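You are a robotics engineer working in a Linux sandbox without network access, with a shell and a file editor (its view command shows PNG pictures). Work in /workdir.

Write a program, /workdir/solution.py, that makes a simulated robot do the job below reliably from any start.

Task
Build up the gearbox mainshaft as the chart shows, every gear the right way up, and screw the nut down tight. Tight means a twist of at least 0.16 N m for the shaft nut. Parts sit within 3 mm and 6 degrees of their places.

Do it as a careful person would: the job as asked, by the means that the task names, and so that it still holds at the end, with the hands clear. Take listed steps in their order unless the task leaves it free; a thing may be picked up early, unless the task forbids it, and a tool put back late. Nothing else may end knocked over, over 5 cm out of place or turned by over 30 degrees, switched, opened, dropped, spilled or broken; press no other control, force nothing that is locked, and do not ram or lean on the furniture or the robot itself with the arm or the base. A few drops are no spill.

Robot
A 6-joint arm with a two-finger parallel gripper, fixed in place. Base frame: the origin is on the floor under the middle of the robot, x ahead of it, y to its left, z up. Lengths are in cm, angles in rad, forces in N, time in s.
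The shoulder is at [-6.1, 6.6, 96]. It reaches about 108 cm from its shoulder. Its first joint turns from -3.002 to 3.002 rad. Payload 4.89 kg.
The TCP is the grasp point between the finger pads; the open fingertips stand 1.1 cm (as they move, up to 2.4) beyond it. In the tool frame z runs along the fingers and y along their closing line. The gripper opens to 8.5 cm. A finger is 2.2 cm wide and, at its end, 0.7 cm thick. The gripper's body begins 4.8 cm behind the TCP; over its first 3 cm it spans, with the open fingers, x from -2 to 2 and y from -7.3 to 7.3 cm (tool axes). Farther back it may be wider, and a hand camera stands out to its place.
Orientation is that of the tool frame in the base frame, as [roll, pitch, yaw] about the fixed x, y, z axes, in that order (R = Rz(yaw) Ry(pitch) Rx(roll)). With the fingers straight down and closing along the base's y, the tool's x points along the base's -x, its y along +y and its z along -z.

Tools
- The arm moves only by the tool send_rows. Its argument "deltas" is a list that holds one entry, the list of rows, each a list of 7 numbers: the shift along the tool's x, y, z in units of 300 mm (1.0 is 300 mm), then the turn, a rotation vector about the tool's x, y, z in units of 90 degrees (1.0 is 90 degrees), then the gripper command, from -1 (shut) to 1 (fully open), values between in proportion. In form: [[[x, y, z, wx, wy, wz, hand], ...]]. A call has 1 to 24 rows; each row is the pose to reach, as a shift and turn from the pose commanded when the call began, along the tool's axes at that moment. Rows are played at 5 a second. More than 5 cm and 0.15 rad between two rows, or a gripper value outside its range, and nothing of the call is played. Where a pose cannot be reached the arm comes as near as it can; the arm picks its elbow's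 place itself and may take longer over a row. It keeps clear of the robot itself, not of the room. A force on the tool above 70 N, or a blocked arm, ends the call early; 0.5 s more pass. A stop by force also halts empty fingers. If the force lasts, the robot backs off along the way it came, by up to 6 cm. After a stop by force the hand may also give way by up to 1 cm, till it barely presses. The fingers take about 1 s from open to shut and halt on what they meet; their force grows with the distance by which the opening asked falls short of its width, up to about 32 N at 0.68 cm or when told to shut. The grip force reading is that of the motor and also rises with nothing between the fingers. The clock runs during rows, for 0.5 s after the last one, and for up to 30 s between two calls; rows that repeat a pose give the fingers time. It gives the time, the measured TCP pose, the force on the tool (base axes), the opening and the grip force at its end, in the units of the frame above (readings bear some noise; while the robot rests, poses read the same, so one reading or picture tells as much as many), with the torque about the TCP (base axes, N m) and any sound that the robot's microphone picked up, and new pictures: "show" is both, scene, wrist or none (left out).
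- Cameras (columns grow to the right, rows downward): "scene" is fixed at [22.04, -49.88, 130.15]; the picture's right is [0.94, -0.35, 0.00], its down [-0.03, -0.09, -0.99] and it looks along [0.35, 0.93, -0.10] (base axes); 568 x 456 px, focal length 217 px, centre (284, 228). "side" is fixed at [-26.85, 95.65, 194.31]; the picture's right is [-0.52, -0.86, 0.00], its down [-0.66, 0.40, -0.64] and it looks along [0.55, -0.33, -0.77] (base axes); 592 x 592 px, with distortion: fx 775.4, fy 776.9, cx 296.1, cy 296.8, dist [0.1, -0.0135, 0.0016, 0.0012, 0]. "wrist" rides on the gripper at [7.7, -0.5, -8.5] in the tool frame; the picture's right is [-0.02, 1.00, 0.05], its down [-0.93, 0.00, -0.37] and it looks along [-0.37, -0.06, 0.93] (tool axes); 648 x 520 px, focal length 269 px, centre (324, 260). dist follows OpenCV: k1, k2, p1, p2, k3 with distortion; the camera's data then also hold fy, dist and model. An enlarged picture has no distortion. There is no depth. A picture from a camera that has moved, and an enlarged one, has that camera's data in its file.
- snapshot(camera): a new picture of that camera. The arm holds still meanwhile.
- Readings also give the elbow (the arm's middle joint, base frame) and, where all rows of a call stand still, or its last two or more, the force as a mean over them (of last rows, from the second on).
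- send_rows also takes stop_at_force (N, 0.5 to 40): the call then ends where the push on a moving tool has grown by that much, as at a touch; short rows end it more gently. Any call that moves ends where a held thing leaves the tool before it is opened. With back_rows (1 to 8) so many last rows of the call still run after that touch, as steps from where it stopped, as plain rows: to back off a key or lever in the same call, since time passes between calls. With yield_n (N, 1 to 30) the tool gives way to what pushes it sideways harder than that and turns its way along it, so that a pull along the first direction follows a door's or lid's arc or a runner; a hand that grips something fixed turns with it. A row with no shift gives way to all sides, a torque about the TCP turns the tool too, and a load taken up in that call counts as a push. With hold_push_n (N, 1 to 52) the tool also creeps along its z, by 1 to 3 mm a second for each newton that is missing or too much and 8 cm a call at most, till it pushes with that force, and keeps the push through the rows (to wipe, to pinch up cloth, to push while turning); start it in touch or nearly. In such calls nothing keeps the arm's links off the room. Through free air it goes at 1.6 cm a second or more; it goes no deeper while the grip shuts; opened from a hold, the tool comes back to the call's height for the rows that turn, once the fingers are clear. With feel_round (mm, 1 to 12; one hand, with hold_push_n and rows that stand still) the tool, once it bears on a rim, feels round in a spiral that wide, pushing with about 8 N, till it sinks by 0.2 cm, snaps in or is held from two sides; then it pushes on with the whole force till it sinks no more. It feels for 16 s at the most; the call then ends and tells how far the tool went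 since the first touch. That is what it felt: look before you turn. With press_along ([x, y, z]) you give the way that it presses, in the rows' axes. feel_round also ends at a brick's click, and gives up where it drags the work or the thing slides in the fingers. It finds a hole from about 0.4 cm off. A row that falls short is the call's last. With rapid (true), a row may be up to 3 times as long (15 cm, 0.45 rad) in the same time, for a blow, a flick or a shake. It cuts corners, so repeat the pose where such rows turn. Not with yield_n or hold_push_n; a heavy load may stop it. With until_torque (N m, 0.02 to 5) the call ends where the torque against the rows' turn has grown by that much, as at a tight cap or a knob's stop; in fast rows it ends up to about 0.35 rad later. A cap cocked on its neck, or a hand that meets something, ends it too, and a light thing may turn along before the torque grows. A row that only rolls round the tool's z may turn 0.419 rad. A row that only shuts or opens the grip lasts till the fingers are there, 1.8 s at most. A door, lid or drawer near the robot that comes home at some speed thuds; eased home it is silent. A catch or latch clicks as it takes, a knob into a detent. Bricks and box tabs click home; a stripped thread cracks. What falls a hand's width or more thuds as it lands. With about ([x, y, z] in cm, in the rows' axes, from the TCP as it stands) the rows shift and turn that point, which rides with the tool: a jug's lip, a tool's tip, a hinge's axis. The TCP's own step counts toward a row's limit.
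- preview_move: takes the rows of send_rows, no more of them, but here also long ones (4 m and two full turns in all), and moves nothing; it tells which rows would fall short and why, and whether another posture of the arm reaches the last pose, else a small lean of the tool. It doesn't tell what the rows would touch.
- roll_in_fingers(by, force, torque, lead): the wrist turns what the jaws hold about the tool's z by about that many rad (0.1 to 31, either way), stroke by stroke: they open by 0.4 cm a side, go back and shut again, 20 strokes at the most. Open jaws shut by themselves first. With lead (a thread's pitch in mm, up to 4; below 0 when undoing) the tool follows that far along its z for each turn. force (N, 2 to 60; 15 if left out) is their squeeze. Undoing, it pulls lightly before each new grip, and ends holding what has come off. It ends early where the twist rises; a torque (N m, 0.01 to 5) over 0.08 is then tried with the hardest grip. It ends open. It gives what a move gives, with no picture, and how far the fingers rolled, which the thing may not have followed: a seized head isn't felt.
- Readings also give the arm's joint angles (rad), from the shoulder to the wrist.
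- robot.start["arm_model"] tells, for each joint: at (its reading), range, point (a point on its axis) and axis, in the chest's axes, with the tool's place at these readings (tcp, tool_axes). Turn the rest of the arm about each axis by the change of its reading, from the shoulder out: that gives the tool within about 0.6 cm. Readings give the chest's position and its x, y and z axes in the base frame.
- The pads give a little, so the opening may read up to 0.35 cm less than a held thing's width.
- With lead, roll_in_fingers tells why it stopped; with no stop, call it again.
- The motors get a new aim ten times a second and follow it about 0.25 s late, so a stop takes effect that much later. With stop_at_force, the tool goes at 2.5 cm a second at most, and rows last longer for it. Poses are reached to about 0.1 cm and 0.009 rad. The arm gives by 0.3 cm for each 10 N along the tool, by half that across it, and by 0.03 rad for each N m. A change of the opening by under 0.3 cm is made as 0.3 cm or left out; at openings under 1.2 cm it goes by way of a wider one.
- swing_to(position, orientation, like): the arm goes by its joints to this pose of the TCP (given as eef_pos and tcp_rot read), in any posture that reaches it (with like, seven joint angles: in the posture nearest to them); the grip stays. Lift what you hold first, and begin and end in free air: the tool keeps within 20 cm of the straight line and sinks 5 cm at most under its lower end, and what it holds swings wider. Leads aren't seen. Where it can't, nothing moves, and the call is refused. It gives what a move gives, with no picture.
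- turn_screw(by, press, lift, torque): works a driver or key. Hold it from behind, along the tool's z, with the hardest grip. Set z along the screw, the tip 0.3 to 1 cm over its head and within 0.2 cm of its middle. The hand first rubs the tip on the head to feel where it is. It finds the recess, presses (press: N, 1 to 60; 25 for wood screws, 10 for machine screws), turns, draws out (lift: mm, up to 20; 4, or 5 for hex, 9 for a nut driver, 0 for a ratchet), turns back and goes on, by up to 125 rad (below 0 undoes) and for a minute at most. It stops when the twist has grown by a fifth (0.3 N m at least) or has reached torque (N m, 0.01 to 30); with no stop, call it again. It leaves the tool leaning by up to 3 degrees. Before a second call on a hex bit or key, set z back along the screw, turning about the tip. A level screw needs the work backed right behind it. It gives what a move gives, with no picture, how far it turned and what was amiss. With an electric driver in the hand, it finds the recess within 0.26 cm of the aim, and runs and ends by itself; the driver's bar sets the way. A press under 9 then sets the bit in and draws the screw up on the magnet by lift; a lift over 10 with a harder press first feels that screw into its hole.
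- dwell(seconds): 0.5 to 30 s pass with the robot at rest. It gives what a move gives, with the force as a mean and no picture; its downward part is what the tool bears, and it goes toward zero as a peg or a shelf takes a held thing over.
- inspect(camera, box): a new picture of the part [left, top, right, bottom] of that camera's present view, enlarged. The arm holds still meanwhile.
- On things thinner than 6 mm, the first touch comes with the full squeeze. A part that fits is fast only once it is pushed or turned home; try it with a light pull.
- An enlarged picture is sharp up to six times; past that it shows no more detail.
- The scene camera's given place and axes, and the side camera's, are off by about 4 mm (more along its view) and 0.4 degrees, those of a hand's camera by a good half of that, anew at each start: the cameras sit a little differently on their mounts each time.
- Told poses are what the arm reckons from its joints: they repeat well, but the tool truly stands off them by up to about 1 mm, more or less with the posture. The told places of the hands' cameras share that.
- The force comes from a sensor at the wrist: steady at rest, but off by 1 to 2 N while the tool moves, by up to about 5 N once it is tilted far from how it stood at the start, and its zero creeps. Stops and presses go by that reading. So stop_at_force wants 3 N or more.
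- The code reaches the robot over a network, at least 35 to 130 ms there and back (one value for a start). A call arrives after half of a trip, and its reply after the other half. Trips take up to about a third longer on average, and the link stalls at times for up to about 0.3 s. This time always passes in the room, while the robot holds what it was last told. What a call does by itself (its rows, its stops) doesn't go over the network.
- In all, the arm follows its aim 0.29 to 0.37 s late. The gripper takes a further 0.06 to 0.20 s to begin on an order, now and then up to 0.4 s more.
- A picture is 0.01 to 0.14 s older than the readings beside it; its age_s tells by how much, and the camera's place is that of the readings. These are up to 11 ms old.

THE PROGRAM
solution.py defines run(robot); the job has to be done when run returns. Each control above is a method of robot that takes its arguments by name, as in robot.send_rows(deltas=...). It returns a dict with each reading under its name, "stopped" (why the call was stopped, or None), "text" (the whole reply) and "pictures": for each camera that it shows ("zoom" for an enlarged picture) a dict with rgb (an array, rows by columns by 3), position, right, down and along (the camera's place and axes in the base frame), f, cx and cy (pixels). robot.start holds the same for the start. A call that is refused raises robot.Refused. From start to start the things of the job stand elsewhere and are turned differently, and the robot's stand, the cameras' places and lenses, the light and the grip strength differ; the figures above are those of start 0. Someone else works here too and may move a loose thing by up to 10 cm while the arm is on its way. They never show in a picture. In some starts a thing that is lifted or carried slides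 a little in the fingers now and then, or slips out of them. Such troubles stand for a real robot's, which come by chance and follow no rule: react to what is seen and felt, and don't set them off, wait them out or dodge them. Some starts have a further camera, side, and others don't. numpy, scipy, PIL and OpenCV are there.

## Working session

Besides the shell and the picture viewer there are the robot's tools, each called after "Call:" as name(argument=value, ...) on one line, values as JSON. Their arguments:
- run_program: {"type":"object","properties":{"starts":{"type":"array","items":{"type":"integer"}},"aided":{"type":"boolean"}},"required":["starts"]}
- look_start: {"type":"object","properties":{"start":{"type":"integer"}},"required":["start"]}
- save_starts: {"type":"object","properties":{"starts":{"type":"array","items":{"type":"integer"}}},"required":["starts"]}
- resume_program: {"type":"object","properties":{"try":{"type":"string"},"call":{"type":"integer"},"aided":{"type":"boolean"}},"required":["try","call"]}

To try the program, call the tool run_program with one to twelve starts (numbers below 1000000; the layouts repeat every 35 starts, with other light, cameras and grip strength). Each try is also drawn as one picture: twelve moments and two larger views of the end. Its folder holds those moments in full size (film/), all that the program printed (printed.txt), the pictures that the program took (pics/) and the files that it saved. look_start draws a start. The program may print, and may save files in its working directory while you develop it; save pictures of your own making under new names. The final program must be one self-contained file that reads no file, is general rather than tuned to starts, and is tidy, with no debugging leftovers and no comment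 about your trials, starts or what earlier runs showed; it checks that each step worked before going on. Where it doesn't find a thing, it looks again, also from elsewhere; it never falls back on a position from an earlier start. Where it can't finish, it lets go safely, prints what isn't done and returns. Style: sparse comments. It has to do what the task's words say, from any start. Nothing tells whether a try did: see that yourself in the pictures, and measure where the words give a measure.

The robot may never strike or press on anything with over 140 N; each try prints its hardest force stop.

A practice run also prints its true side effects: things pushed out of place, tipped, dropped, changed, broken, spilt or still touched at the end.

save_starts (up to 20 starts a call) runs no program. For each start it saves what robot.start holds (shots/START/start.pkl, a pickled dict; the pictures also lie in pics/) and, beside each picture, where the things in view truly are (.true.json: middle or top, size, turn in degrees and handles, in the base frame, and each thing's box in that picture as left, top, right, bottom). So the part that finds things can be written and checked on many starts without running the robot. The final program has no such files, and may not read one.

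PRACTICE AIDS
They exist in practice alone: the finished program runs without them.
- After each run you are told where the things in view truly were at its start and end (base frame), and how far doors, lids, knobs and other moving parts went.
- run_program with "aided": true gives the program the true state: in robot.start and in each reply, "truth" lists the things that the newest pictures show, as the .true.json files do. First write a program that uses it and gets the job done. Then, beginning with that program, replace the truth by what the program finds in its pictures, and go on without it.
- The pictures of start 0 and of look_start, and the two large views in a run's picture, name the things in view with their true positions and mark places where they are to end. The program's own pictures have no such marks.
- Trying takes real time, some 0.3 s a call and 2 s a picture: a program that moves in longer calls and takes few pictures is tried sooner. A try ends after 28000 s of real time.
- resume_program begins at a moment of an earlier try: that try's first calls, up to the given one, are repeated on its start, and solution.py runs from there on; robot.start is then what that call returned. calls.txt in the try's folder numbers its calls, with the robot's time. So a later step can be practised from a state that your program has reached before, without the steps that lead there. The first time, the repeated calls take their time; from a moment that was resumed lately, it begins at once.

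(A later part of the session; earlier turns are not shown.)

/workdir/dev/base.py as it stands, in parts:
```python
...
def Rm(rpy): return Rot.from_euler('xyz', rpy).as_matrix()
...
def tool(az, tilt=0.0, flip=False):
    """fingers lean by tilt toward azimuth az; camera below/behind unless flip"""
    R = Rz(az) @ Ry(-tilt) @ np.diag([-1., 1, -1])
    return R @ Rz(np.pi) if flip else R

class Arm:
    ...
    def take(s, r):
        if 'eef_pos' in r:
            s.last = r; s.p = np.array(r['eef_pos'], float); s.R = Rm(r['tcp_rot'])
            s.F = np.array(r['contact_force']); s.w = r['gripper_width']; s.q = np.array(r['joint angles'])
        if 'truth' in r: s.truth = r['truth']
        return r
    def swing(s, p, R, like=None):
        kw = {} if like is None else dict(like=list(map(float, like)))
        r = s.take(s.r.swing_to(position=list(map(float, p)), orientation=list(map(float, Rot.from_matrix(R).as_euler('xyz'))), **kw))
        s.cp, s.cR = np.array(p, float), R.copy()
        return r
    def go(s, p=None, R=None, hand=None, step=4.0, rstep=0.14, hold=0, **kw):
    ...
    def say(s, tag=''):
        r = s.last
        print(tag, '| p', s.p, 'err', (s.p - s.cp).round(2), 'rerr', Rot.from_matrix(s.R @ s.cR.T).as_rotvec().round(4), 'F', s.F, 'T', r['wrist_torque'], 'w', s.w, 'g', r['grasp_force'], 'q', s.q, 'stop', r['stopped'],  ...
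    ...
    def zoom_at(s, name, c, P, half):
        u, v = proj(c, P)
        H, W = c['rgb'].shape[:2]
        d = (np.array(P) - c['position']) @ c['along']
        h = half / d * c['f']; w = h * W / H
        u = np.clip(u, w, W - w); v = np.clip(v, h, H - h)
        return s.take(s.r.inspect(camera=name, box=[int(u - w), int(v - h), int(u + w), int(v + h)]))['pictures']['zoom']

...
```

View /workdir/pics/m.png

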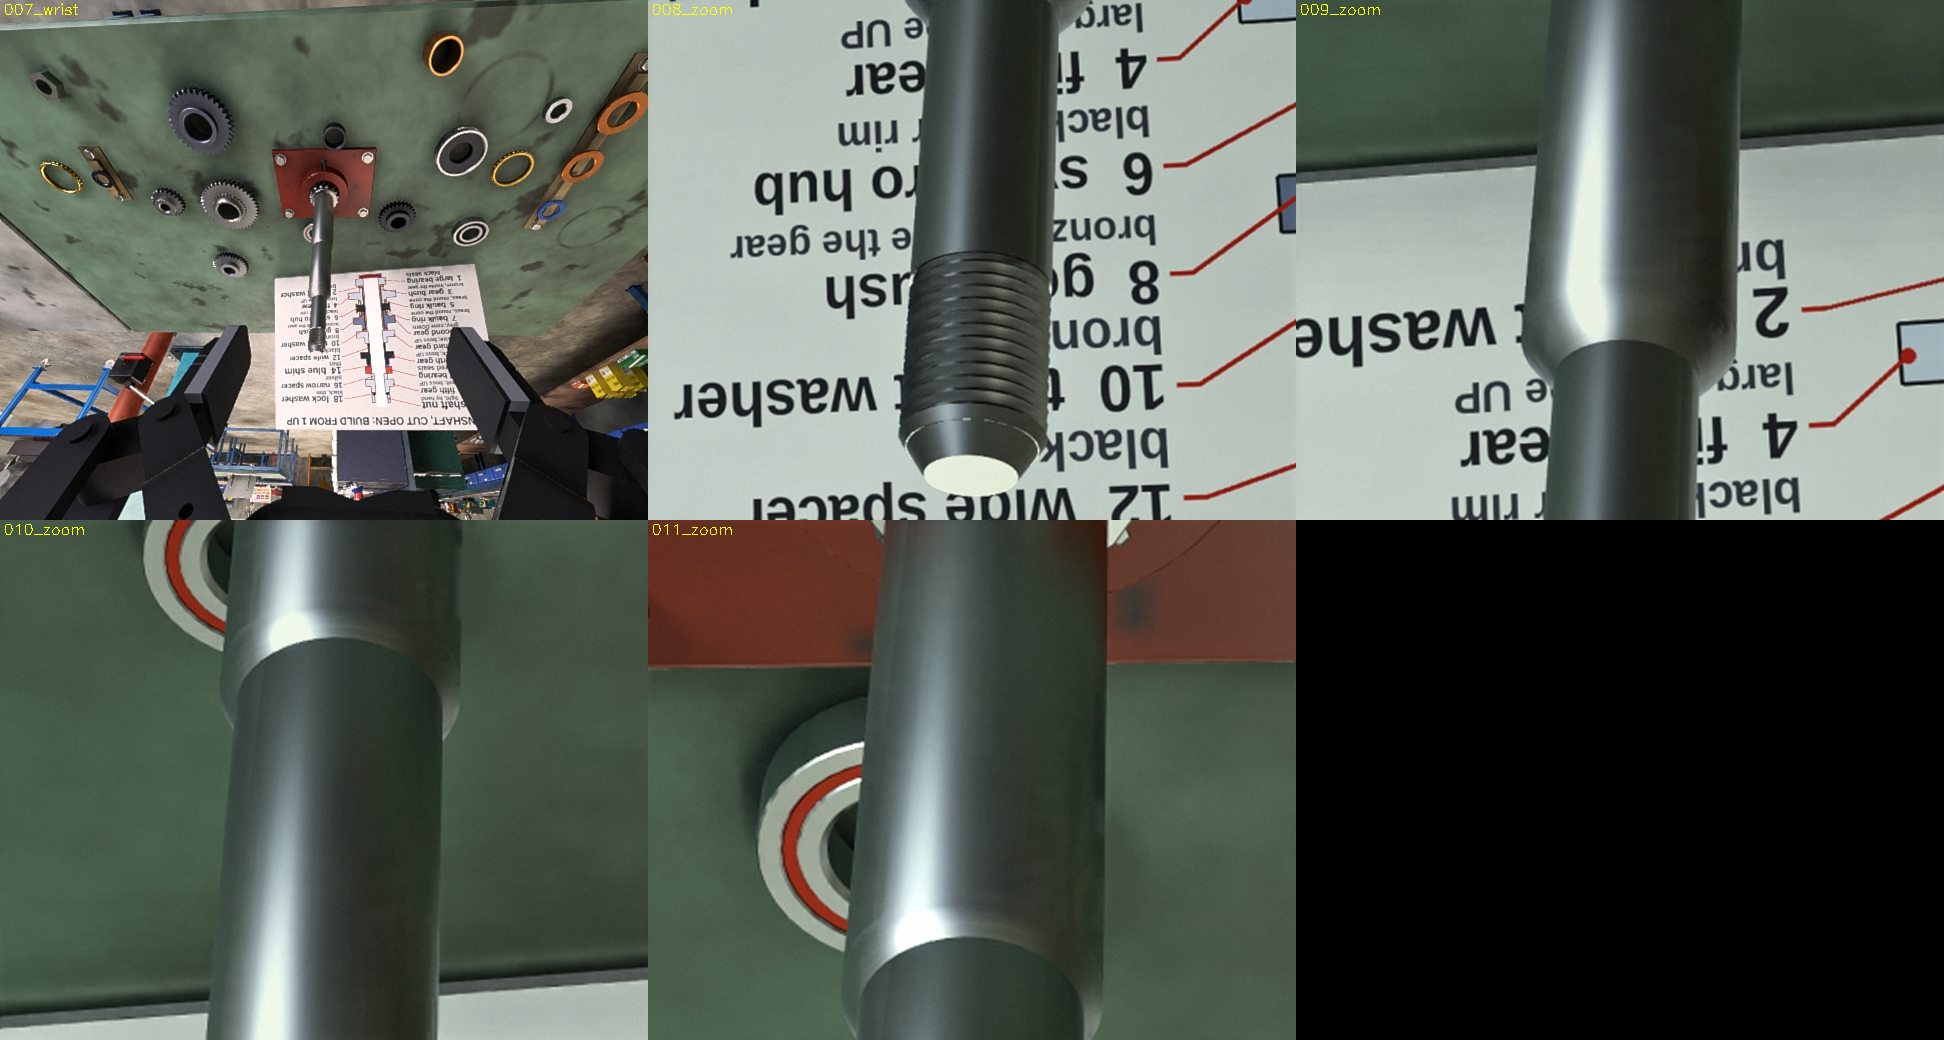

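View /workdir/pics/m2.png

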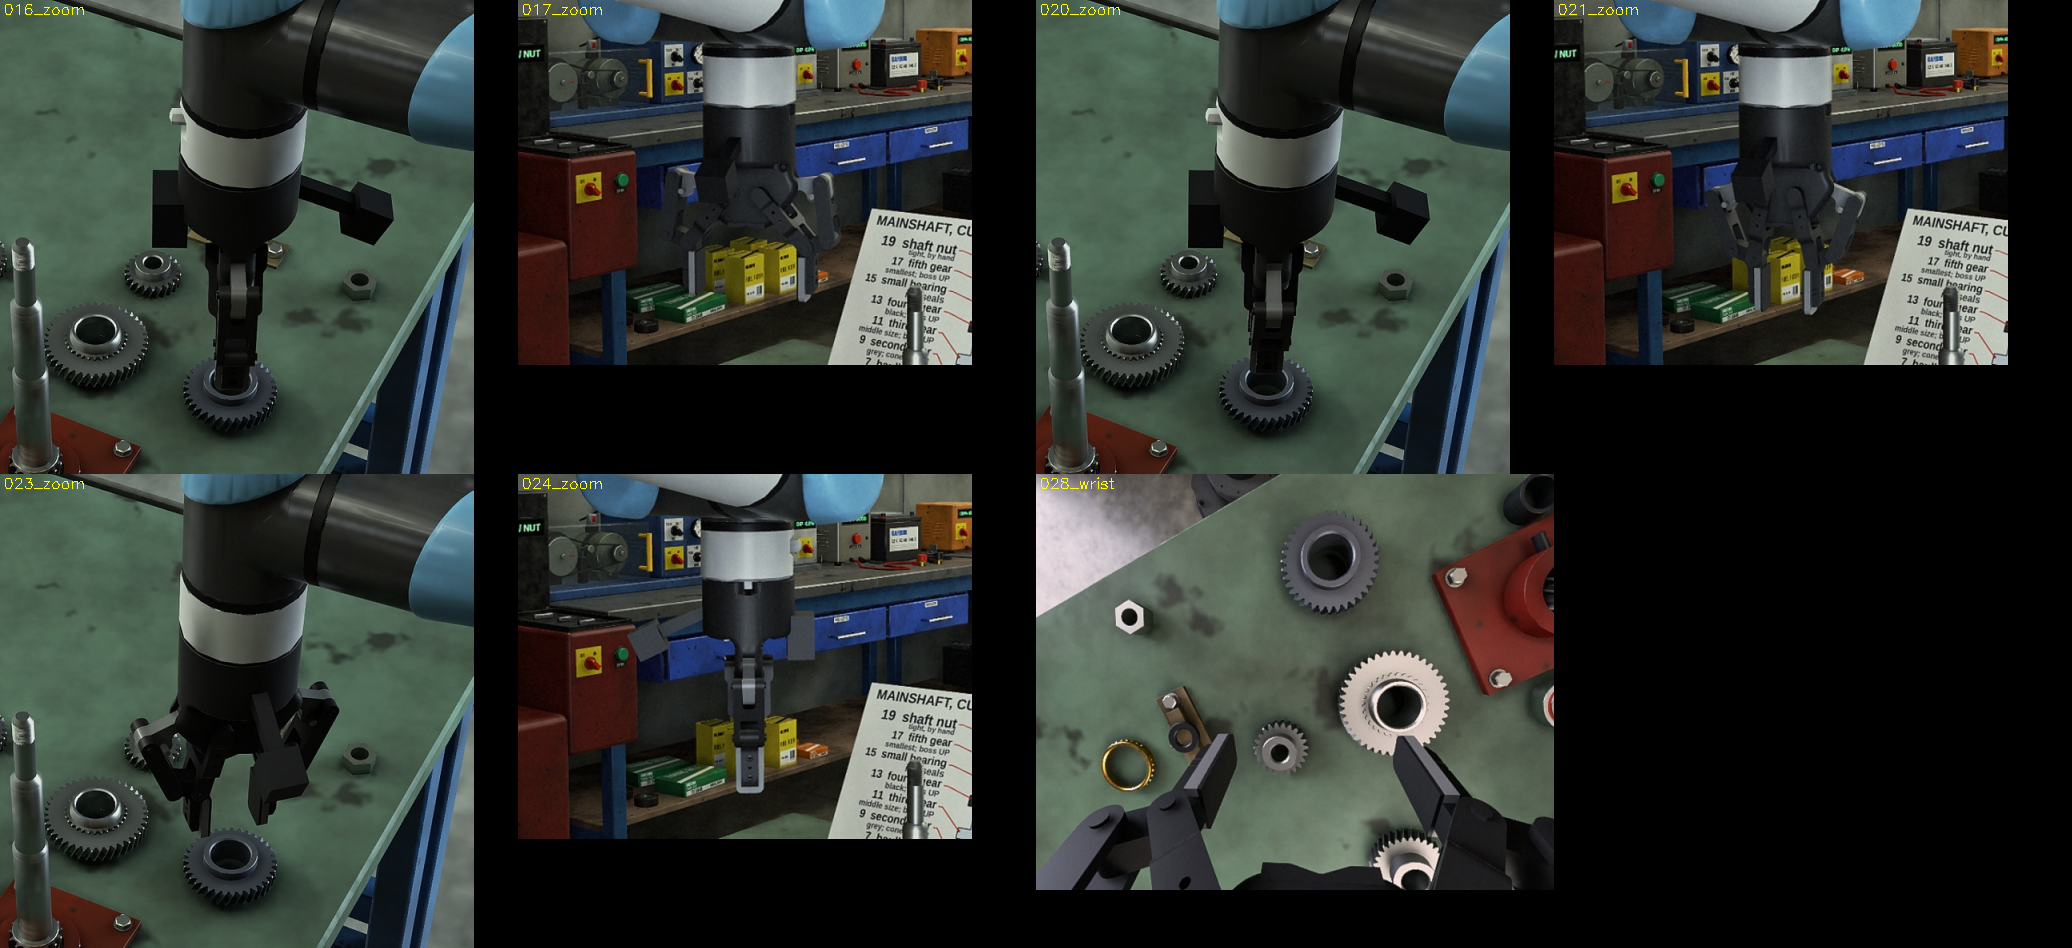

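```bash
cd /workdir; cat >> dev/base.py <<'EOF'

def ik(p, R, flipped=False):
    z = R[:, 2]; W = np.asarray(p) - 24.2 * z - [6, 0, 96]
    r = np.hypot(W[0], W[1])
    if r < 15: return None
    q1 = np.arctan2(W[1], W[0]) - np.arcsin(13.4 / r)
    u = np.array([np.cos(q1), np.sin(q1), 0]); v = np.array([-u[1], u[0], 0])
    n = np.cross(z, v); n /= np.linalg.norm(n)
    q6 = np.arccos(z @ v)
    if flipped: n, q6 = -n, -q6
    K = W - 10 * n
    a, b = K @ u, K[2]
    c = (a * a + b * b - 42.5 ** 2 - 39.2 ** 2) / (2 * 42.5 * 39.2)
    if abs(c) > 1: return None
    q4 = np.arccos(c)
    q2 = np.arctan2(a, b) - np.arctan2(39.2 * np.sin(q4), 42.5 + 39.2 * c)
    q5 = (q2 + q4 + np.pi / 2 - np.arctan2(n @ u, n[2]) + 1.335) % (2 * np.pi) - 1.335
    q7 = np.arctan2(np.cross(-n, R[:, 0]) @ z, -n @ R[:, 0])
    return np.array([q1, q2, 0, q4, q5, q6, q7])
def tip(w): return 1.1 + np.sqrt(5.715 ** 2 - (3.72 - (8.5 - w) / 2) ** 2) - 4.339
def hand_for(w): return float(np.clip(w / 4.25 - 1, -1, 1))
def camto(P, dist, az, tilt, flip=False):
    R = tool(az, tilt, flip)
    look = R @ np.array([-0.37, -0.06, 0.93])
    return np.array(P) - look * dist - R @ np.array([7.7, -0.5, -8.5]), R
def radial(P): return np.arctan2(P[1], P[0] - 6) - np.arcsin(13.4 / np.hypot(P[0] - 6, P[1]))
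EOF
python3 -c "
import sys; sys.path.insert(0,'dev')
from u import *
print(ik([13.5,41.52,122.97],Rm([-3.14,0,-3.14])), '1.07, -0.188, 0.0, 1.517, 1.325, 1.573, 1.068')
print(ik([50.44,46.7,107.54],tool(np.arctan2(51.5, 56.5) - 0.17,np.radians(25))),'0.606 0.161 0.    1.74  2.335 1.583 0.031')
"
cat dev/base.py > solution.py; cat >> solution.py <<'EOF'

def run(robot):
    A = Arm(robot)
    S = np.array([62.5, 51.5, 101.4]); az = radial(S)
    A.swing([45, 40, 112], tool(az, 0))
    for da, t in ((0, 0), (1.5, 0), (-1.5, 0), (2.8, 0), (0, 0.5), (0, 0.8), (0.8, 0.5), (-0.8, 0.5)):
        R = tool(az + da, t)
        p = S - R @ np.array([1.5, 0, 7.0])
        A.go(p, R, hold=4, show='wrist'); A.say('tip view')
        c = A.last['pictures']['wrist']
        A.zoom_at('wrist', c, S, 3.0)
    A.go([40, 35, 110], tool(az, 0))
    P = np.array([55, 36., 73.8])
    P = np.array([70, 23., 73.8])
    for t in (0, 0.6):
      for w in (8.5, 7, 5.5, 4, 2.5, 1.3):
        R = tool(0.9, t)
        low = R @ np.array([1.1 if t else 0, 0, tip(w)])
        Q = np.array([46.5, 43., 73.8]) if t == 0 else np.array([50, 42., 73.8])
        A.go(Q - low + [0, 0, 0.6] + ([0,0,6] if w == 8.5 else 0), R, hand=hand_for(w), hold=3)
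        A.go(Q - low + [0, 0, 0.6], R)
        A.go(Q - low - [0, 0, 0.4], step=0.05, stop_at_force=4); A.say('touch')
        r = A.take(robot.dwell(seconds=0.5)); print(t, w, A.w, 'pred low z', (A.p + A.R @ np.array([1.1 if t else 0, 0, tip(A.w)]))[2], r['mean force'])
        A.go(A.cp + [0, 0, 2])
    A.go(A.cp + [0, 0, 30], hand=1)
    things = [(t['name'], t['centre']) for t in robot.start['truth']] + [('fifth', [79.5, 30.5, 75]), ('lock', [80, 21.5, 75]), ('nut', [68.5, 16.5, 74.5])]
    seen = set()
    for name, P in things:
        if name in seen: continue
        seen.add(name)
        for t in (0.0, 0.2, 0.4, 0.6):
            R = tool(radial(P), t)
            p = np.array(P) - R @ np.array([2.5, 0, 12.0])
            q = ik(p, R)
            if q is not None and q[3] > 0.3: break
        if np.hypot(*(p - S)[:2]) < 14: print('skip', name); continue
        A.go(A.cp * [1, 1, 0] + [0, 0, 108]); A.go(p * [1, 1, 0] + [0, 0, 108], R)
        A.go(p, R, hold=4, show='wrist'); A.say(name)
        A.zoom_at('wrist', A.last['pictures']['wrist'], P, 5.0 if 'gear' in name and name != 'gear bush' else 4.0)
EOF
```

```text
[ 1.06935866 -0.18931846  0.          1.51682167  1.32610785  1.57156412
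  1.06776654] 1.07, -0.188, 0.0, 1.517, 1.325, 1.573, 1.068
[0.60692396 0.16000275 0.         1.74094754 2.33700912 1.58676355
 0.03425143] 0.606 0.161 0.    1.74  2.335 1.583 0.031
```

Call:
run_program(starts=[0], aided=true)

```text
start 0: the program ran to its end; ended at 247 s after 138 calls; force stops 0; side effects: none; picture: runs/005_start0/film.png
truly, at the start (base frame, cm): large bearing middle [56.7, 78.2, 74.5], turned 152.0 degrees; thrust washer middle [34.2, 77.3, 75.2], turned -57.0 degrees; gear bush middle [27.3, 81.5, 75.5], turned 81.0 degrees; first gear middle [73.0, 39.7, 75.5], turned 160.0 degrees; baulk ring middle [45.5, 73.6, 74.2], turned 172.0 degrees; synchro hub middle [47.6, 64.7, 74.7], turned 61.0 degrees; baulk ring middle [82.9, 14.7, 74.2], turned -127.0 degrees; gear bush middle [41.1, 53.7, 75.5], turned 118.0 degrees; second gear middle [61.9, 32.8, 75.5], turned -18.0 degrees; thrust washer middle [40.2, 80.7, 75.2], turned -58.0 degrees; third gear middle [89.0, 44.0, 74.9], turned -29.0 degrees; wide spacer middle [54.9, 48.6, 74.6], turned -105.0 degrees; fourth gear middle [61.0, 65.2, 74.9], turned 138.0 degrees; blue shim middle [46.6, 84.7, 75.2], turned -58.0 degrees; small bearing middle [71.3, 54.9, 74.4], turned 164.0 degrees; narrow spacer middle [37.9, 70.9, 74.3], turned -58.0 degrees
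truly, at the end (base frame, cm): large bearing middle [56.7, 78.2, 74.5], turned 152.0 degrees; thrust washer middle [34.2, 77.3, 75.2], turned -57.0 degrees; gear bush middle [27.3, 81.5, 75.5], turned 81.0 degrees; first gear middle [73.0, 39.7, 75.5], turned 160.0 degrees; baulk ring middle [45.5, 73.6, 74.2], turned 172.0 degrees; synchro hub middle [47.6, 64.7, 74.7], turned 61.0 degrees; baulk ring middle [82.9, 14.7, 74.2], turned -127.0 degrees; gear bush middle [41.1, 53.7, 75.5], turned 118.0 degrees; second gear middle [61.9, 32.8, 75.5], turned -18.0 degrees; thrust washer middle [40.2, 80.7, 75.2], turned -58.0 degrees; third gear middle [89.0, 44.0, 74.9], turned -29.0 degrees; wide spacer middle [54.9, 48.6, 74.6], turned -105.0 degrees; fourth gear middle [61.0, 65.2, 74.9], turned 138.0 degrees; blue shim middle [46.6, 84.7, 75.2], turned -58.0 degrees; small bearing middle [71.3, 54.9, 74.4], turned 164.0 degrees; narrow spacer middle [37.9, 70.9, 74.3], turned -58.0 degrees
one ['mean force: [-0.57, -0.1, 1.05]', "joints allow a turn about the tool's z of: [2.967, -2.967]", 'hardest press of base, trunk or arm so far: 72 N', 'stops so far: 2']
skip wide spacer
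fourth gear | p [60.97 64.08 86.66] err [-1.92 -2.75 -0.24] rerr [ 0.0165 -0.0135  0.0013] F [-0.3 -0.2  0.7] T [0.03, -0.03, 0.02] w 8.51 g 0.0 q [ 0.702  0.962  0.     0.857  1.84   1.567 -0.012] stop None ['mean force: [0.02, -0.19, 0.54]', "joints allow a turn about the tool's z of: [2.967, -2.967]", 'hardest press of base, trunk or arm so far: 72 N', 'stops so far: 2']
blue shim | p [44.66 82.   87.36] err [-1.98 -2.75 -0.1 ] rerr [ 0.0175 -0.0099 -0.0027] F [-0.5  0.1  0.9] T [-0.03, -0.05, 0.02] w 8.51 g 0.1 q [0.981 1.031 0.    0.771 2.023 1.569 0.005] stop None ['mean force: [-0.41, 0.1, 0.91]', "joints allow a turn about the tool's z of: [2.967, -2.967]", 'hardest press of base, trunk or arm so far: 72 N', 'stops so far: 2']
skip small bearing
narrow spacer | p [37.4  70.25 85.91] err [-1.9  -2.72 -0.39] rerr [ 0.0183 -0.0104  0.0028] F [-0.1  0.   1.1] T [0.01, -0.01, 0.02] w 8.51 g 0.0 q [ 9.760e-01  7.730e-01  0.000e+00  1.232e+00  2.028e+00  1.569e+00
 -2.000e-03] stop None ['mean force: [-0.09, 0.2, 0.67]', "joints allow a turn about the tool's z of: [2.967, -2.967]", 'hardest press of base, trunk or arm so far: 72 N', 'stops so far: 2']
fifth | p [80.02 28.39 86.4 ] err [-1.92 -2.67 -0.6 ] rerr [ 0.0192 -0.014   0.0046] F [-0.3  0.   1.4] T [0.02, -0.05, 0.02] w 8.51 g 0.0 q [ 0.192  0.824  0.     1.124  1.965  1.555 -0.037] stop None ['mean force: [-0.06, -0.17, 0.75]', "joints allow a turn about the tool's z of: [2.967, -2.967]", 'hardest press of base, trunk or arm so far: 72 N', 'stops so far: 2']
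lock | p [80.58 19.05 86.15] err [-1.91 -2.72 -0.85] rerr [ 0.0193 -0.015   0.0018] F [-0.2 -0.3  1.1] T [0.05, -0.03, 0.02] w 8.51 g 0.1 q [ 0.07   0.771  0.     1.227  2.014  1.553 -0.04 ] stop None ['mean force: [0.03, -0.23, 0.73]', "joints allow a turn about the tool's z of: [2.967, -2.967]", 'hardest press of base, trunk or arm so far: 72 N', 'stops so far: 2']
nut | p [69.07 13.9  85.49] err [-1.93 -2.72 -1.01] rerr [ 0.0181 -0.0091  0.0014] F [-0.6 -0.7  0.7] T [0.1, -0.08, 0.02] w 8.51 g 0.0 q [ 2.000e-03  5.240e-01  0.000e+00  1.681e+00  2.215e+00  1.553e+00
 -4.900e-02] stop None ['mean force: [-0.25, -0.4, 0.59]', "joints allow a turn about the tool's z of: [2.967, -2.967]", 'hardest press of base, trunk or arm so far: 72 N', 'stops so far: 2']
```

```bash
cd /workdir; R=runs/005_start0; sed -e 's/"joints allow[^"]*"//' $R/printed.txt | cut -c1-380 | head -48; ls $R/pics/*.png | wc -l; python3 dev/u.py pics/m.png 4 0.75 $(ls $R/pics/*.png | sed -n 4,19p);  python3 dev/u.py pics/m2.png 4 0.75 $(ls $R/pics/*zoom.png | sed -n 9,30p)
```

```text
tip view | p [ 63.78  52.3  108.4 ] err [ 0.01 -0.    0.  ] rerr [0.003  0.0019 0.0006] F [ 0.3 -0.5 -0.4] T [0.08, 0.04, 0.01] w 8.51 g 0.0 q [ 0.562  0.714  0.     0.744  1.457  1.567 -0.002] stop None ['mean force: [0.46, -0.21, -0.01]', ]
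tip view | p [ 61.83  52.79 108.42] err [ 0.04 -0.03  0.02] rerr [ 0.001   0.0023 -0.0004] F [0.4 0.  0.4] T [0.02, 0.05, 0.0] w 8.51 g 0.0 q [ 0.581  0.677  0.     0.803  1.478  1.569 -1.48 ] stop None ['mean force: [0.26, -0.16, 0.29]', ]
tip view | p [ 63.37  50.3  108.44] err [-0.02  0.01  0.04] rerr [-0.0013 -0.0017  0.0015] F [-0.2 -0.2  0.1] T [0.02, -0.01, 0.0] w 8.51 g 0.1 q [0.545 0.66  0.    0.834 1.494 1.573 1.478] stop None ['mean force: [0.01, -0.15, 0.35]', ]
tip view | p [ 61.62  50.83 108.39] err [ 0.58 -0.34 -0.01] rerr [0.006  0.0028 0.4206] F [ 0.5 -0.5  0.1] T [0.1, 0.06, 0.01] w 8.51 g 0.2 q [0.56  0.628 0.    0.885 1.511 1.564 3.06 ] stop None ['out of reach, approached as far as the arm can: row 13 (row 13: joint 6 at its end (1 is at the shoulder); short by 0.4 cm and 0.157 rad)', ]
tip view | p [ 61.72  50.8  108.39] err [0.94 0.39 0.13] rerr [ 0.62    0.4383 -2.9711] F [-0.3 -0.5  0.2] T [0.08, -0.06, 0.01] w 8.51 g 0.2 q [0.559 0.63  0.    0.881 1.511 1.564 3.058] stop None ['mean force: [-0.18, -0.4, 0.19]', ]
tip view | p [ 63.07  51.71 108.46] err [3.93 2.33 1.11] rerr [ 0.6839  0.488  -2.9527] F [-0.2 -0.2 -0.1] T [0.03, -0.03, 0.0] w 8.51 g 0.1 q [0.564 1.07  0.    0.024 0.848 1.58  3.065] stop None ['out of reach, approached as far as the arm can: row 3 (row 3: joint 3, 6 at its end (1 is at the shoulder); short by 0.4 cm and 0.052 rad)', ]
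tip view | p [ 60.06  51.26 107.95] err [-2.02  1.76 -0.31] rerr [ 0.683   0.4895 -2.9498] F [-1.5 -0.1  0.3] T [0.05, -0.18, 0.03] w 8.51 g 0.0 q [0.691 0.531 0.    1.143 1.847 1.92  2.457] stop None ['mean force: [-1.44, -0.21, 0.69]', ]
tip view | p [ 61.06  49.95 107.91] err [ 0.54 -2.03 -0.35] rerr [ 0.6698  0.1733 -2.2141] F [-0.4 -0.2  0. ] T [0.03, -0.06, 0.01] w 8.51 g 0.0 q [0.543 0.56  0.    1.021 1.63  1.534 3.058] stop None ['out of reach, approached as far as the arm can: row 7 (row 7: joint 6 at its end (1 is at the shoulder); short by 0.1 cm and 0.105 rad)', ]
touch | p [73.58 73.2  92.41] err [0. 0. 0.] rerr [0. 0. 0.] F [-1.1  0.   0.7] T [-0.02, -0.08, -0.04] w 8.51 g 0.1 q [0.693 1.129 0.    0.625 2.344 1.581 2.089] stop stopped in row 13: the arm was blocked (forearm on something outside); the commanded pose is now the measured one [, 'the forearm leant on something, up to 73 N', 'hardest press of base, trunk or arm so far: 72 N
0 8.5 8.51 pred low z 91.48926928580399 [-1.3, -0.34, 1.29]
touch | p [46.51 42.98 75.32] err [0. 0. 0.] rerr [0. 0. 0.] F [ 0.1 -0.5  0.8] T [0.05, -0.05, 0.03] w 7.03 g 0.2 q [ 0.586  0.604  0.     1.897  2.499  1.571 -0.314] stop stopped in row 20: the force on the tool changed by as much as was asked; the commanded pose now lies on the row's line, as far along as the tool got [, 'hardest press of base, trunk or arm so far: 72 N', 's
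0 7 7.03 pred low z 73.68550378688757 [-0.06, -0.39, 0.55]
touch | p [46.49 42.97 75.69] err [0. 0. 0.] rerr [0. 0. 0.] F [-0.3  0.   0.8] T [0.01, -0.05, 0.02] w 5.51 g 0.0 q [ 0.586  0.597  0.     1.897  2.491  1.571 -0.312] stop stopped in row 17: the force on the tool changed by as much as was asked; the commanded pose now lies on the row's line, as far along as the tool got [, 'hardest press of base, trunk or arm so far: 72 N', 's
0 5.5 5.51 pred low z 73.66492075296479 [-0.18, -0.04, 0.63]
touch | p [46.47 42.99 75.95] err [0. 0. 0.] rerr [0. 0. 0.] F [0.  0.3 0.7] T [-0.03, 0.0, 0.01] w 4.03 g 0.1 q [ 0.586  0.592  0.     1.895  2.485  1.571 -0.312] stop stopped in row 20: the force on the tool changed by as much as was asked; the commanded pose now lies on the row's line, as far along as the tool got [, 'hardest press of base, trunk or arm so far: 72 N', 'stops
0 4 4.03 pred low z 73.67031195262659 [0.0, 0.22, 0.51]
touch | p [46.5  43.03 76.1 ] err [0. 0. 0.] rerr [0. 0. 0.] F [ 0.3 -0.3  0.6] T [0.04, 0.04, 0.02] w 2.51 g 0.0 q [ 0.586  0.59   0.     1.895  2.484  1.571 -0.312] stop stopped in row 17: the force on the tool changed by as much as was asked; the commanded pose now lies on the row's line, as far along as the tool got [, 'hardest press of base, trunk or arm so far: 72 N', 'st
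0 2.5 2.51 pred low z 73.6701733875563 [0.28, -0.32, 0.73]
touch | p [46.54 43.04 76.15] err [0. 0. 0.] rerr [0. 0. 0.] F [0.3 0.2 1.4] T [-0.01, 0.03, 0.02] w 1.33 g 0.1 q [ 0.586  0.588  0.     1.895  2.485  1.571 -0.323] stop stopped in row 20: the force on the tool changed by as much as was asked; the commanded pose now lies on the row's line, as far along as the tool got [, 'hardest press of base, trunk or arm so far: 72 N', 'stop
0 1.3 1.33 pred low z 73.67559986478152 [0.07, -0.04, 1.16]
touch | p [50.2  42.15 75.23] err [0. 0. 0.] rerr [0. 0. 0.] F [-0.5  0.1  2.4] T [-0.12, 0.0, -0.04] w 8.51 g 0.1 q [ 0.438  0.717  0.     2.189  3.459  1.318 -0.389] stop stopped in row 19: the force on the tool changed by as much as was asked; the commanded pose now lies on the row's line, as far along as the tool got [, 'hardest press of base, trunk or arm so far: 72 N', 's
0.6 8.5 8.51 pred low z 73.71439442653373 [-0.54, -0.09, 2.11]
touch | p [49.93 42.03 75.63] err [0. 0. 0.] rerr [0. 0. 0.] F [-0.6  0.5  2.1] T [-0.14, -0.06, -0.03] w 7.03 g 0.2 q [ 0.436  0.702  0.     2.199  3.449  1.314 -0.389] stop stopped in row 19: the force on the tool changed by as much as was asked; the commanded pose now lies on the row's line, as far along as the tool got [, 'hardest press of base, trunk or arm so far: 72 N', 
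0.6 7 7.03 pred low z 73.66989111315638 [-0.81, 0.67, 1.96]
touch | p [49.88 41.81 75.96] err [0. 0. 0.] rerr [0. 0. 0.] F [-0.4  0.   2.4] T [-0.1, -0.02, 0.01] w 5.51 g 0.6 q [ 0.433  0.691  0.     2.204  3.444  1.312 -0.393] stop stopped in row 20: the force on the tool changed by as much as was asked; the commanded pose now lies on the row's line, as far along as the tool got [, 'hardest press of base, trunk or arm so far: 72 N', 's
0.6 5.5 5.51 pred low z 73.67752857751137 [-0.83, -0.09, 2.14]
touch | p [49.73 41.63 76.18] err [0. 0. 0.] rerr [0. 0. 0.] F [-1.3  0.2  2.1] T [-0.08, -0.06, -0.05] w 4.03 g 0.4 q [ 0.431  0.686  0.     2.213  3.451  1.316 -0.396] stop stopped in row 19: the force on the tool changed by as much as was asked; the commanded pose now lies on the row's line, as far along as the tool got [, 'hardest press of base, trunk or arm so far: 72 N', 
0.6 4 4.03 pred low z 73.68816290144021 [-1.06, 0.48, 1.96]
touch | p [49.77 41.63 76.29] err [0. 0. 0.] rerr [0. 0. 0.] F [-0.6  0.5  1.8] T [-0.11, -0.02, -0.02] w 2.51 g 0.0 q [ 0.428  0.679  0.     2.211  3.435  1.304 -0.405] stop stopped in row 20: the force on the tool changed by as much as was asked; the commanded pose now lies on the row's line, as far along as the tool got [, 'hardest press of base, trunk or arm so far: 72 N', 
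0.6 2.5 2.51 pred low z 73.66394884661162 [-0.53, 0.52, 1.69]
touch | p [49.62 41.59 76.33] err [0. 0. 0.] rerr [0. 0. 0.] F [-0.5  0.8  2.2] T [-0.16, -0.01, -0.03] w 1.33 g 0.0 q [ 0.431  0.677  0.     2.215  3.44   1.311 -0.394] stop stopped in row 20: the force on the tool changed by as much as was asked; the commanded pose now lies on the row's line, as far along as the tool got [, 'hardest press of base, trunk or arm so far: 72 N', 
0.6 1.3 1.33 pred low z 73.66620370345913 [-0.81, 0.45, 2.15]
large bearing | p [56.59 76.2  86.58] err [-0.15 -2.05 -0.18] rerr [ 0.018  -0.0204  0.0035] F [-0.6  0.   0.9] T [-0.01, -0.06, 0.03] w 8.51 g 0.0 q [ 0.838  1.061  0.     0.738  2.026  1.569 -0.017] stop None ['mean force: [-0.42, 0.15, 0.75]', , 'hardest press of base, trunk or arm so far: 72 N', 'stops so far: 2']
thrust washer | p [35.29 77.4  86.58] err [-0.14 -2.08 -0.62] rerr [ 0.0192 -0.023   0.001 ] F [ 0.4 -0.4  1. ] T [0.06, 0.06, 0.02] w 8.51 g 0.1 q [ 1.049  0.911  0.     0.958  1.899  1.581 -0.01 ] stop None ['mean force: [0.26, -0.2, 0.51]', , 'hardest press of base, trunk or arm so far: 72 N', 'stops so far: 2']
gear bush | p [28.11 81.69 86.82] err [-0.2  -2.1  -0.68] rerr [ 0.0219 -0.0223  0.005 ] F [0.1 0.  0.4] T [0.01, 0.02, 0.02] w 8.51 g 0.1 q [ 1.15   0.962  0.     0.855  1.847  1.581 -0.01 ] stop None ['mean force: [0.04, 0.21, 0.28]', , 'hardest press of base, trunk or arm so far: 72 N', 'stops so far: 2']
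first gear | p [75.29 38.63 86.98] err [-0.05 -1.96 -0.52] rerr [ 0.0245 -0.0206  0.0028] F [-0.2 -0.3  0.8] T [0.04, -0.03, 0.02] w 8.51 g 0.0 q [ 0.333  0.815  0.     1.127  1.97   1.555 -0.031] stop None ['mean force: [0.02, -0.31, 0.56]', , 'hardest press of base, trunk or arm so far: 72 N', 'stops so far: 2']
baulk ring | p [46.89 73.52 85.79] err [-0.13 -2.06 -0.41] rerr [ 0.0189 -0.0214  0.0024] F [-0.2 -0.3  0.4] T [0.06, -0.03, 0.02] w 8.51 g 0.1 q [ 0.904  0.956  0.     0.895  1.88   1.576 -0.014] stop None ['mean force: [0.01, -0.18, 0.18]', , 'hardest press of base, trunk or arm so far: 72 N', 'stops so far: 2']
synchro hub | p [49.16 64.47 86.09] err [-0.14 -2.07 -0.61] rerr [ 0.018  -0.0188  0.0033] F [-0.3 -0.1  0.3] T [0.01, -0.04, 0.02] w 8.51 g 0.0 q [ 0.808  0.784  0.     1.21   2.019  1.571 -0.019] stop None ['mean force: [-0.06, 0.11, 0.26]', , 'hardest press of base, trunk or arm so far: 72 N', 'stops so far: 2']
second gear | p [64.18 31.61 86.59] err [-0.09 -1.98 -0.91] rerr [ 0.0222 -0.0199  0.0084] F [-0.4 -0.1  1.1] T [0.03, -0.04, 0.02] w 8.51 g 0.0 q [ 0.288  0.536  0.     1.63   2.194  1.557 -0.042] stop None ['mean force: [-0.12, -0.07, 0.66]', , 'hardest press of base, trunk or arm so far: 72 N', 'stops so far: 2']
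third gear | p [87.11 41.31 86.81] err [-1.95 -2.71 -0.35] rerr [ 0.0193 -0.0143  0.0031] F [-0.6 -0.4  1.2] T [0.05, -0.06, 0.03] w 8.51 g 0.1 q [ 0.318  1.047  0.     0.756  2.021  1.552 -0.026] stop None ['mean force: [-0.57, -0.1, 1.05]', , 'hardest press of base, trunk or arm so far: 72 N', 'stops so far: 2']
skip wide spacer
fourth gear | p [60.97 64.08 86.66] err [-1.92 -2.75 -0.24] rerr [ 0.0165 -0.0135  0.0013] F [-0.3 -0.2  0.7] T [0.03, -0.03, 0.02] w 8.51 g 0.0 q [ 0.702  0.962  0.     0.857  1.84   1.567 -0.012] stop None ['mean force: [0.02, -0.19, 0.54]', , 'hardest press of base, trunk or arm so far: 72 N', 'stops so far: 2']
blue shim | p [44.66 82.   87.36] err [-1.98 -2.75 -0.1 ] rerr [ 0.0175 -0.0099 -0.0027] F [-0.5  0.1  0.9] T [-0.03, -0.05, 0.02] w 8.51 g 0.1 q [0.981 1.031 0.    0.771 2.023 1.569 0.005] stop None ['mean force: [-0.41, 0.1, 0.91]', , 'hardest press of base, trunk or arm so far: 72 N', 'stops so far: 2']
skip small bearing
narrow spacer | p [37.4  70.25 85.91] err [-1.9  -2.72 -0.39] rerr [ 0.0183 -0.0104  0.0028] F [-0.1  0.   1.1] T [0.01, -0.01, 0.02] w 8.51 g 0.0 q [ 9.760e-01  7.730e-01  0.000e+00  1.232e+00  2.028e+00  1.569e+00
 -2.000e-03] stop None ['mean force: [-0.09, 0.2, 0.67]', , 'hardest press of base, trunk or arm so far: 72 N', 'stops so far: 2']
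fifth | p [80.02 28.39 86.4 ] err [-1.92 -2.67 -0.6 ] rerr [ 0.0192 -0.014   0.0046] F [-0.3  0.   1.4] T [0.02, -0.05, 0.02] w 8.51 g 0.0 q [ 0.192  0.824  0.     1.124  1.965  1.555 -0.037] stop None ['mean force: [-0.06, -0.17, 0.75]', , 'hardest press of base, trunk or arm so far: 72 N', 'stops so far: 2']
lock | p [80.58 19.05 86.15] err [-1.91 -2.72 -0.85] rerr [ 0.0193 -0.015   0.0018] F [-0.2 -0.3  1.1] T [0.05, -0.03, 0.02] w 8.51 g 0.1 q [ 0.07   0.771  0.     1.227  2.014  1.553 -0.04 ] stop None ['mean force: [0.03, -0.23, 0.73]', , 'hardest press of base, trunk or arm so far: 72 N', 'stops so far: 2']
49
```

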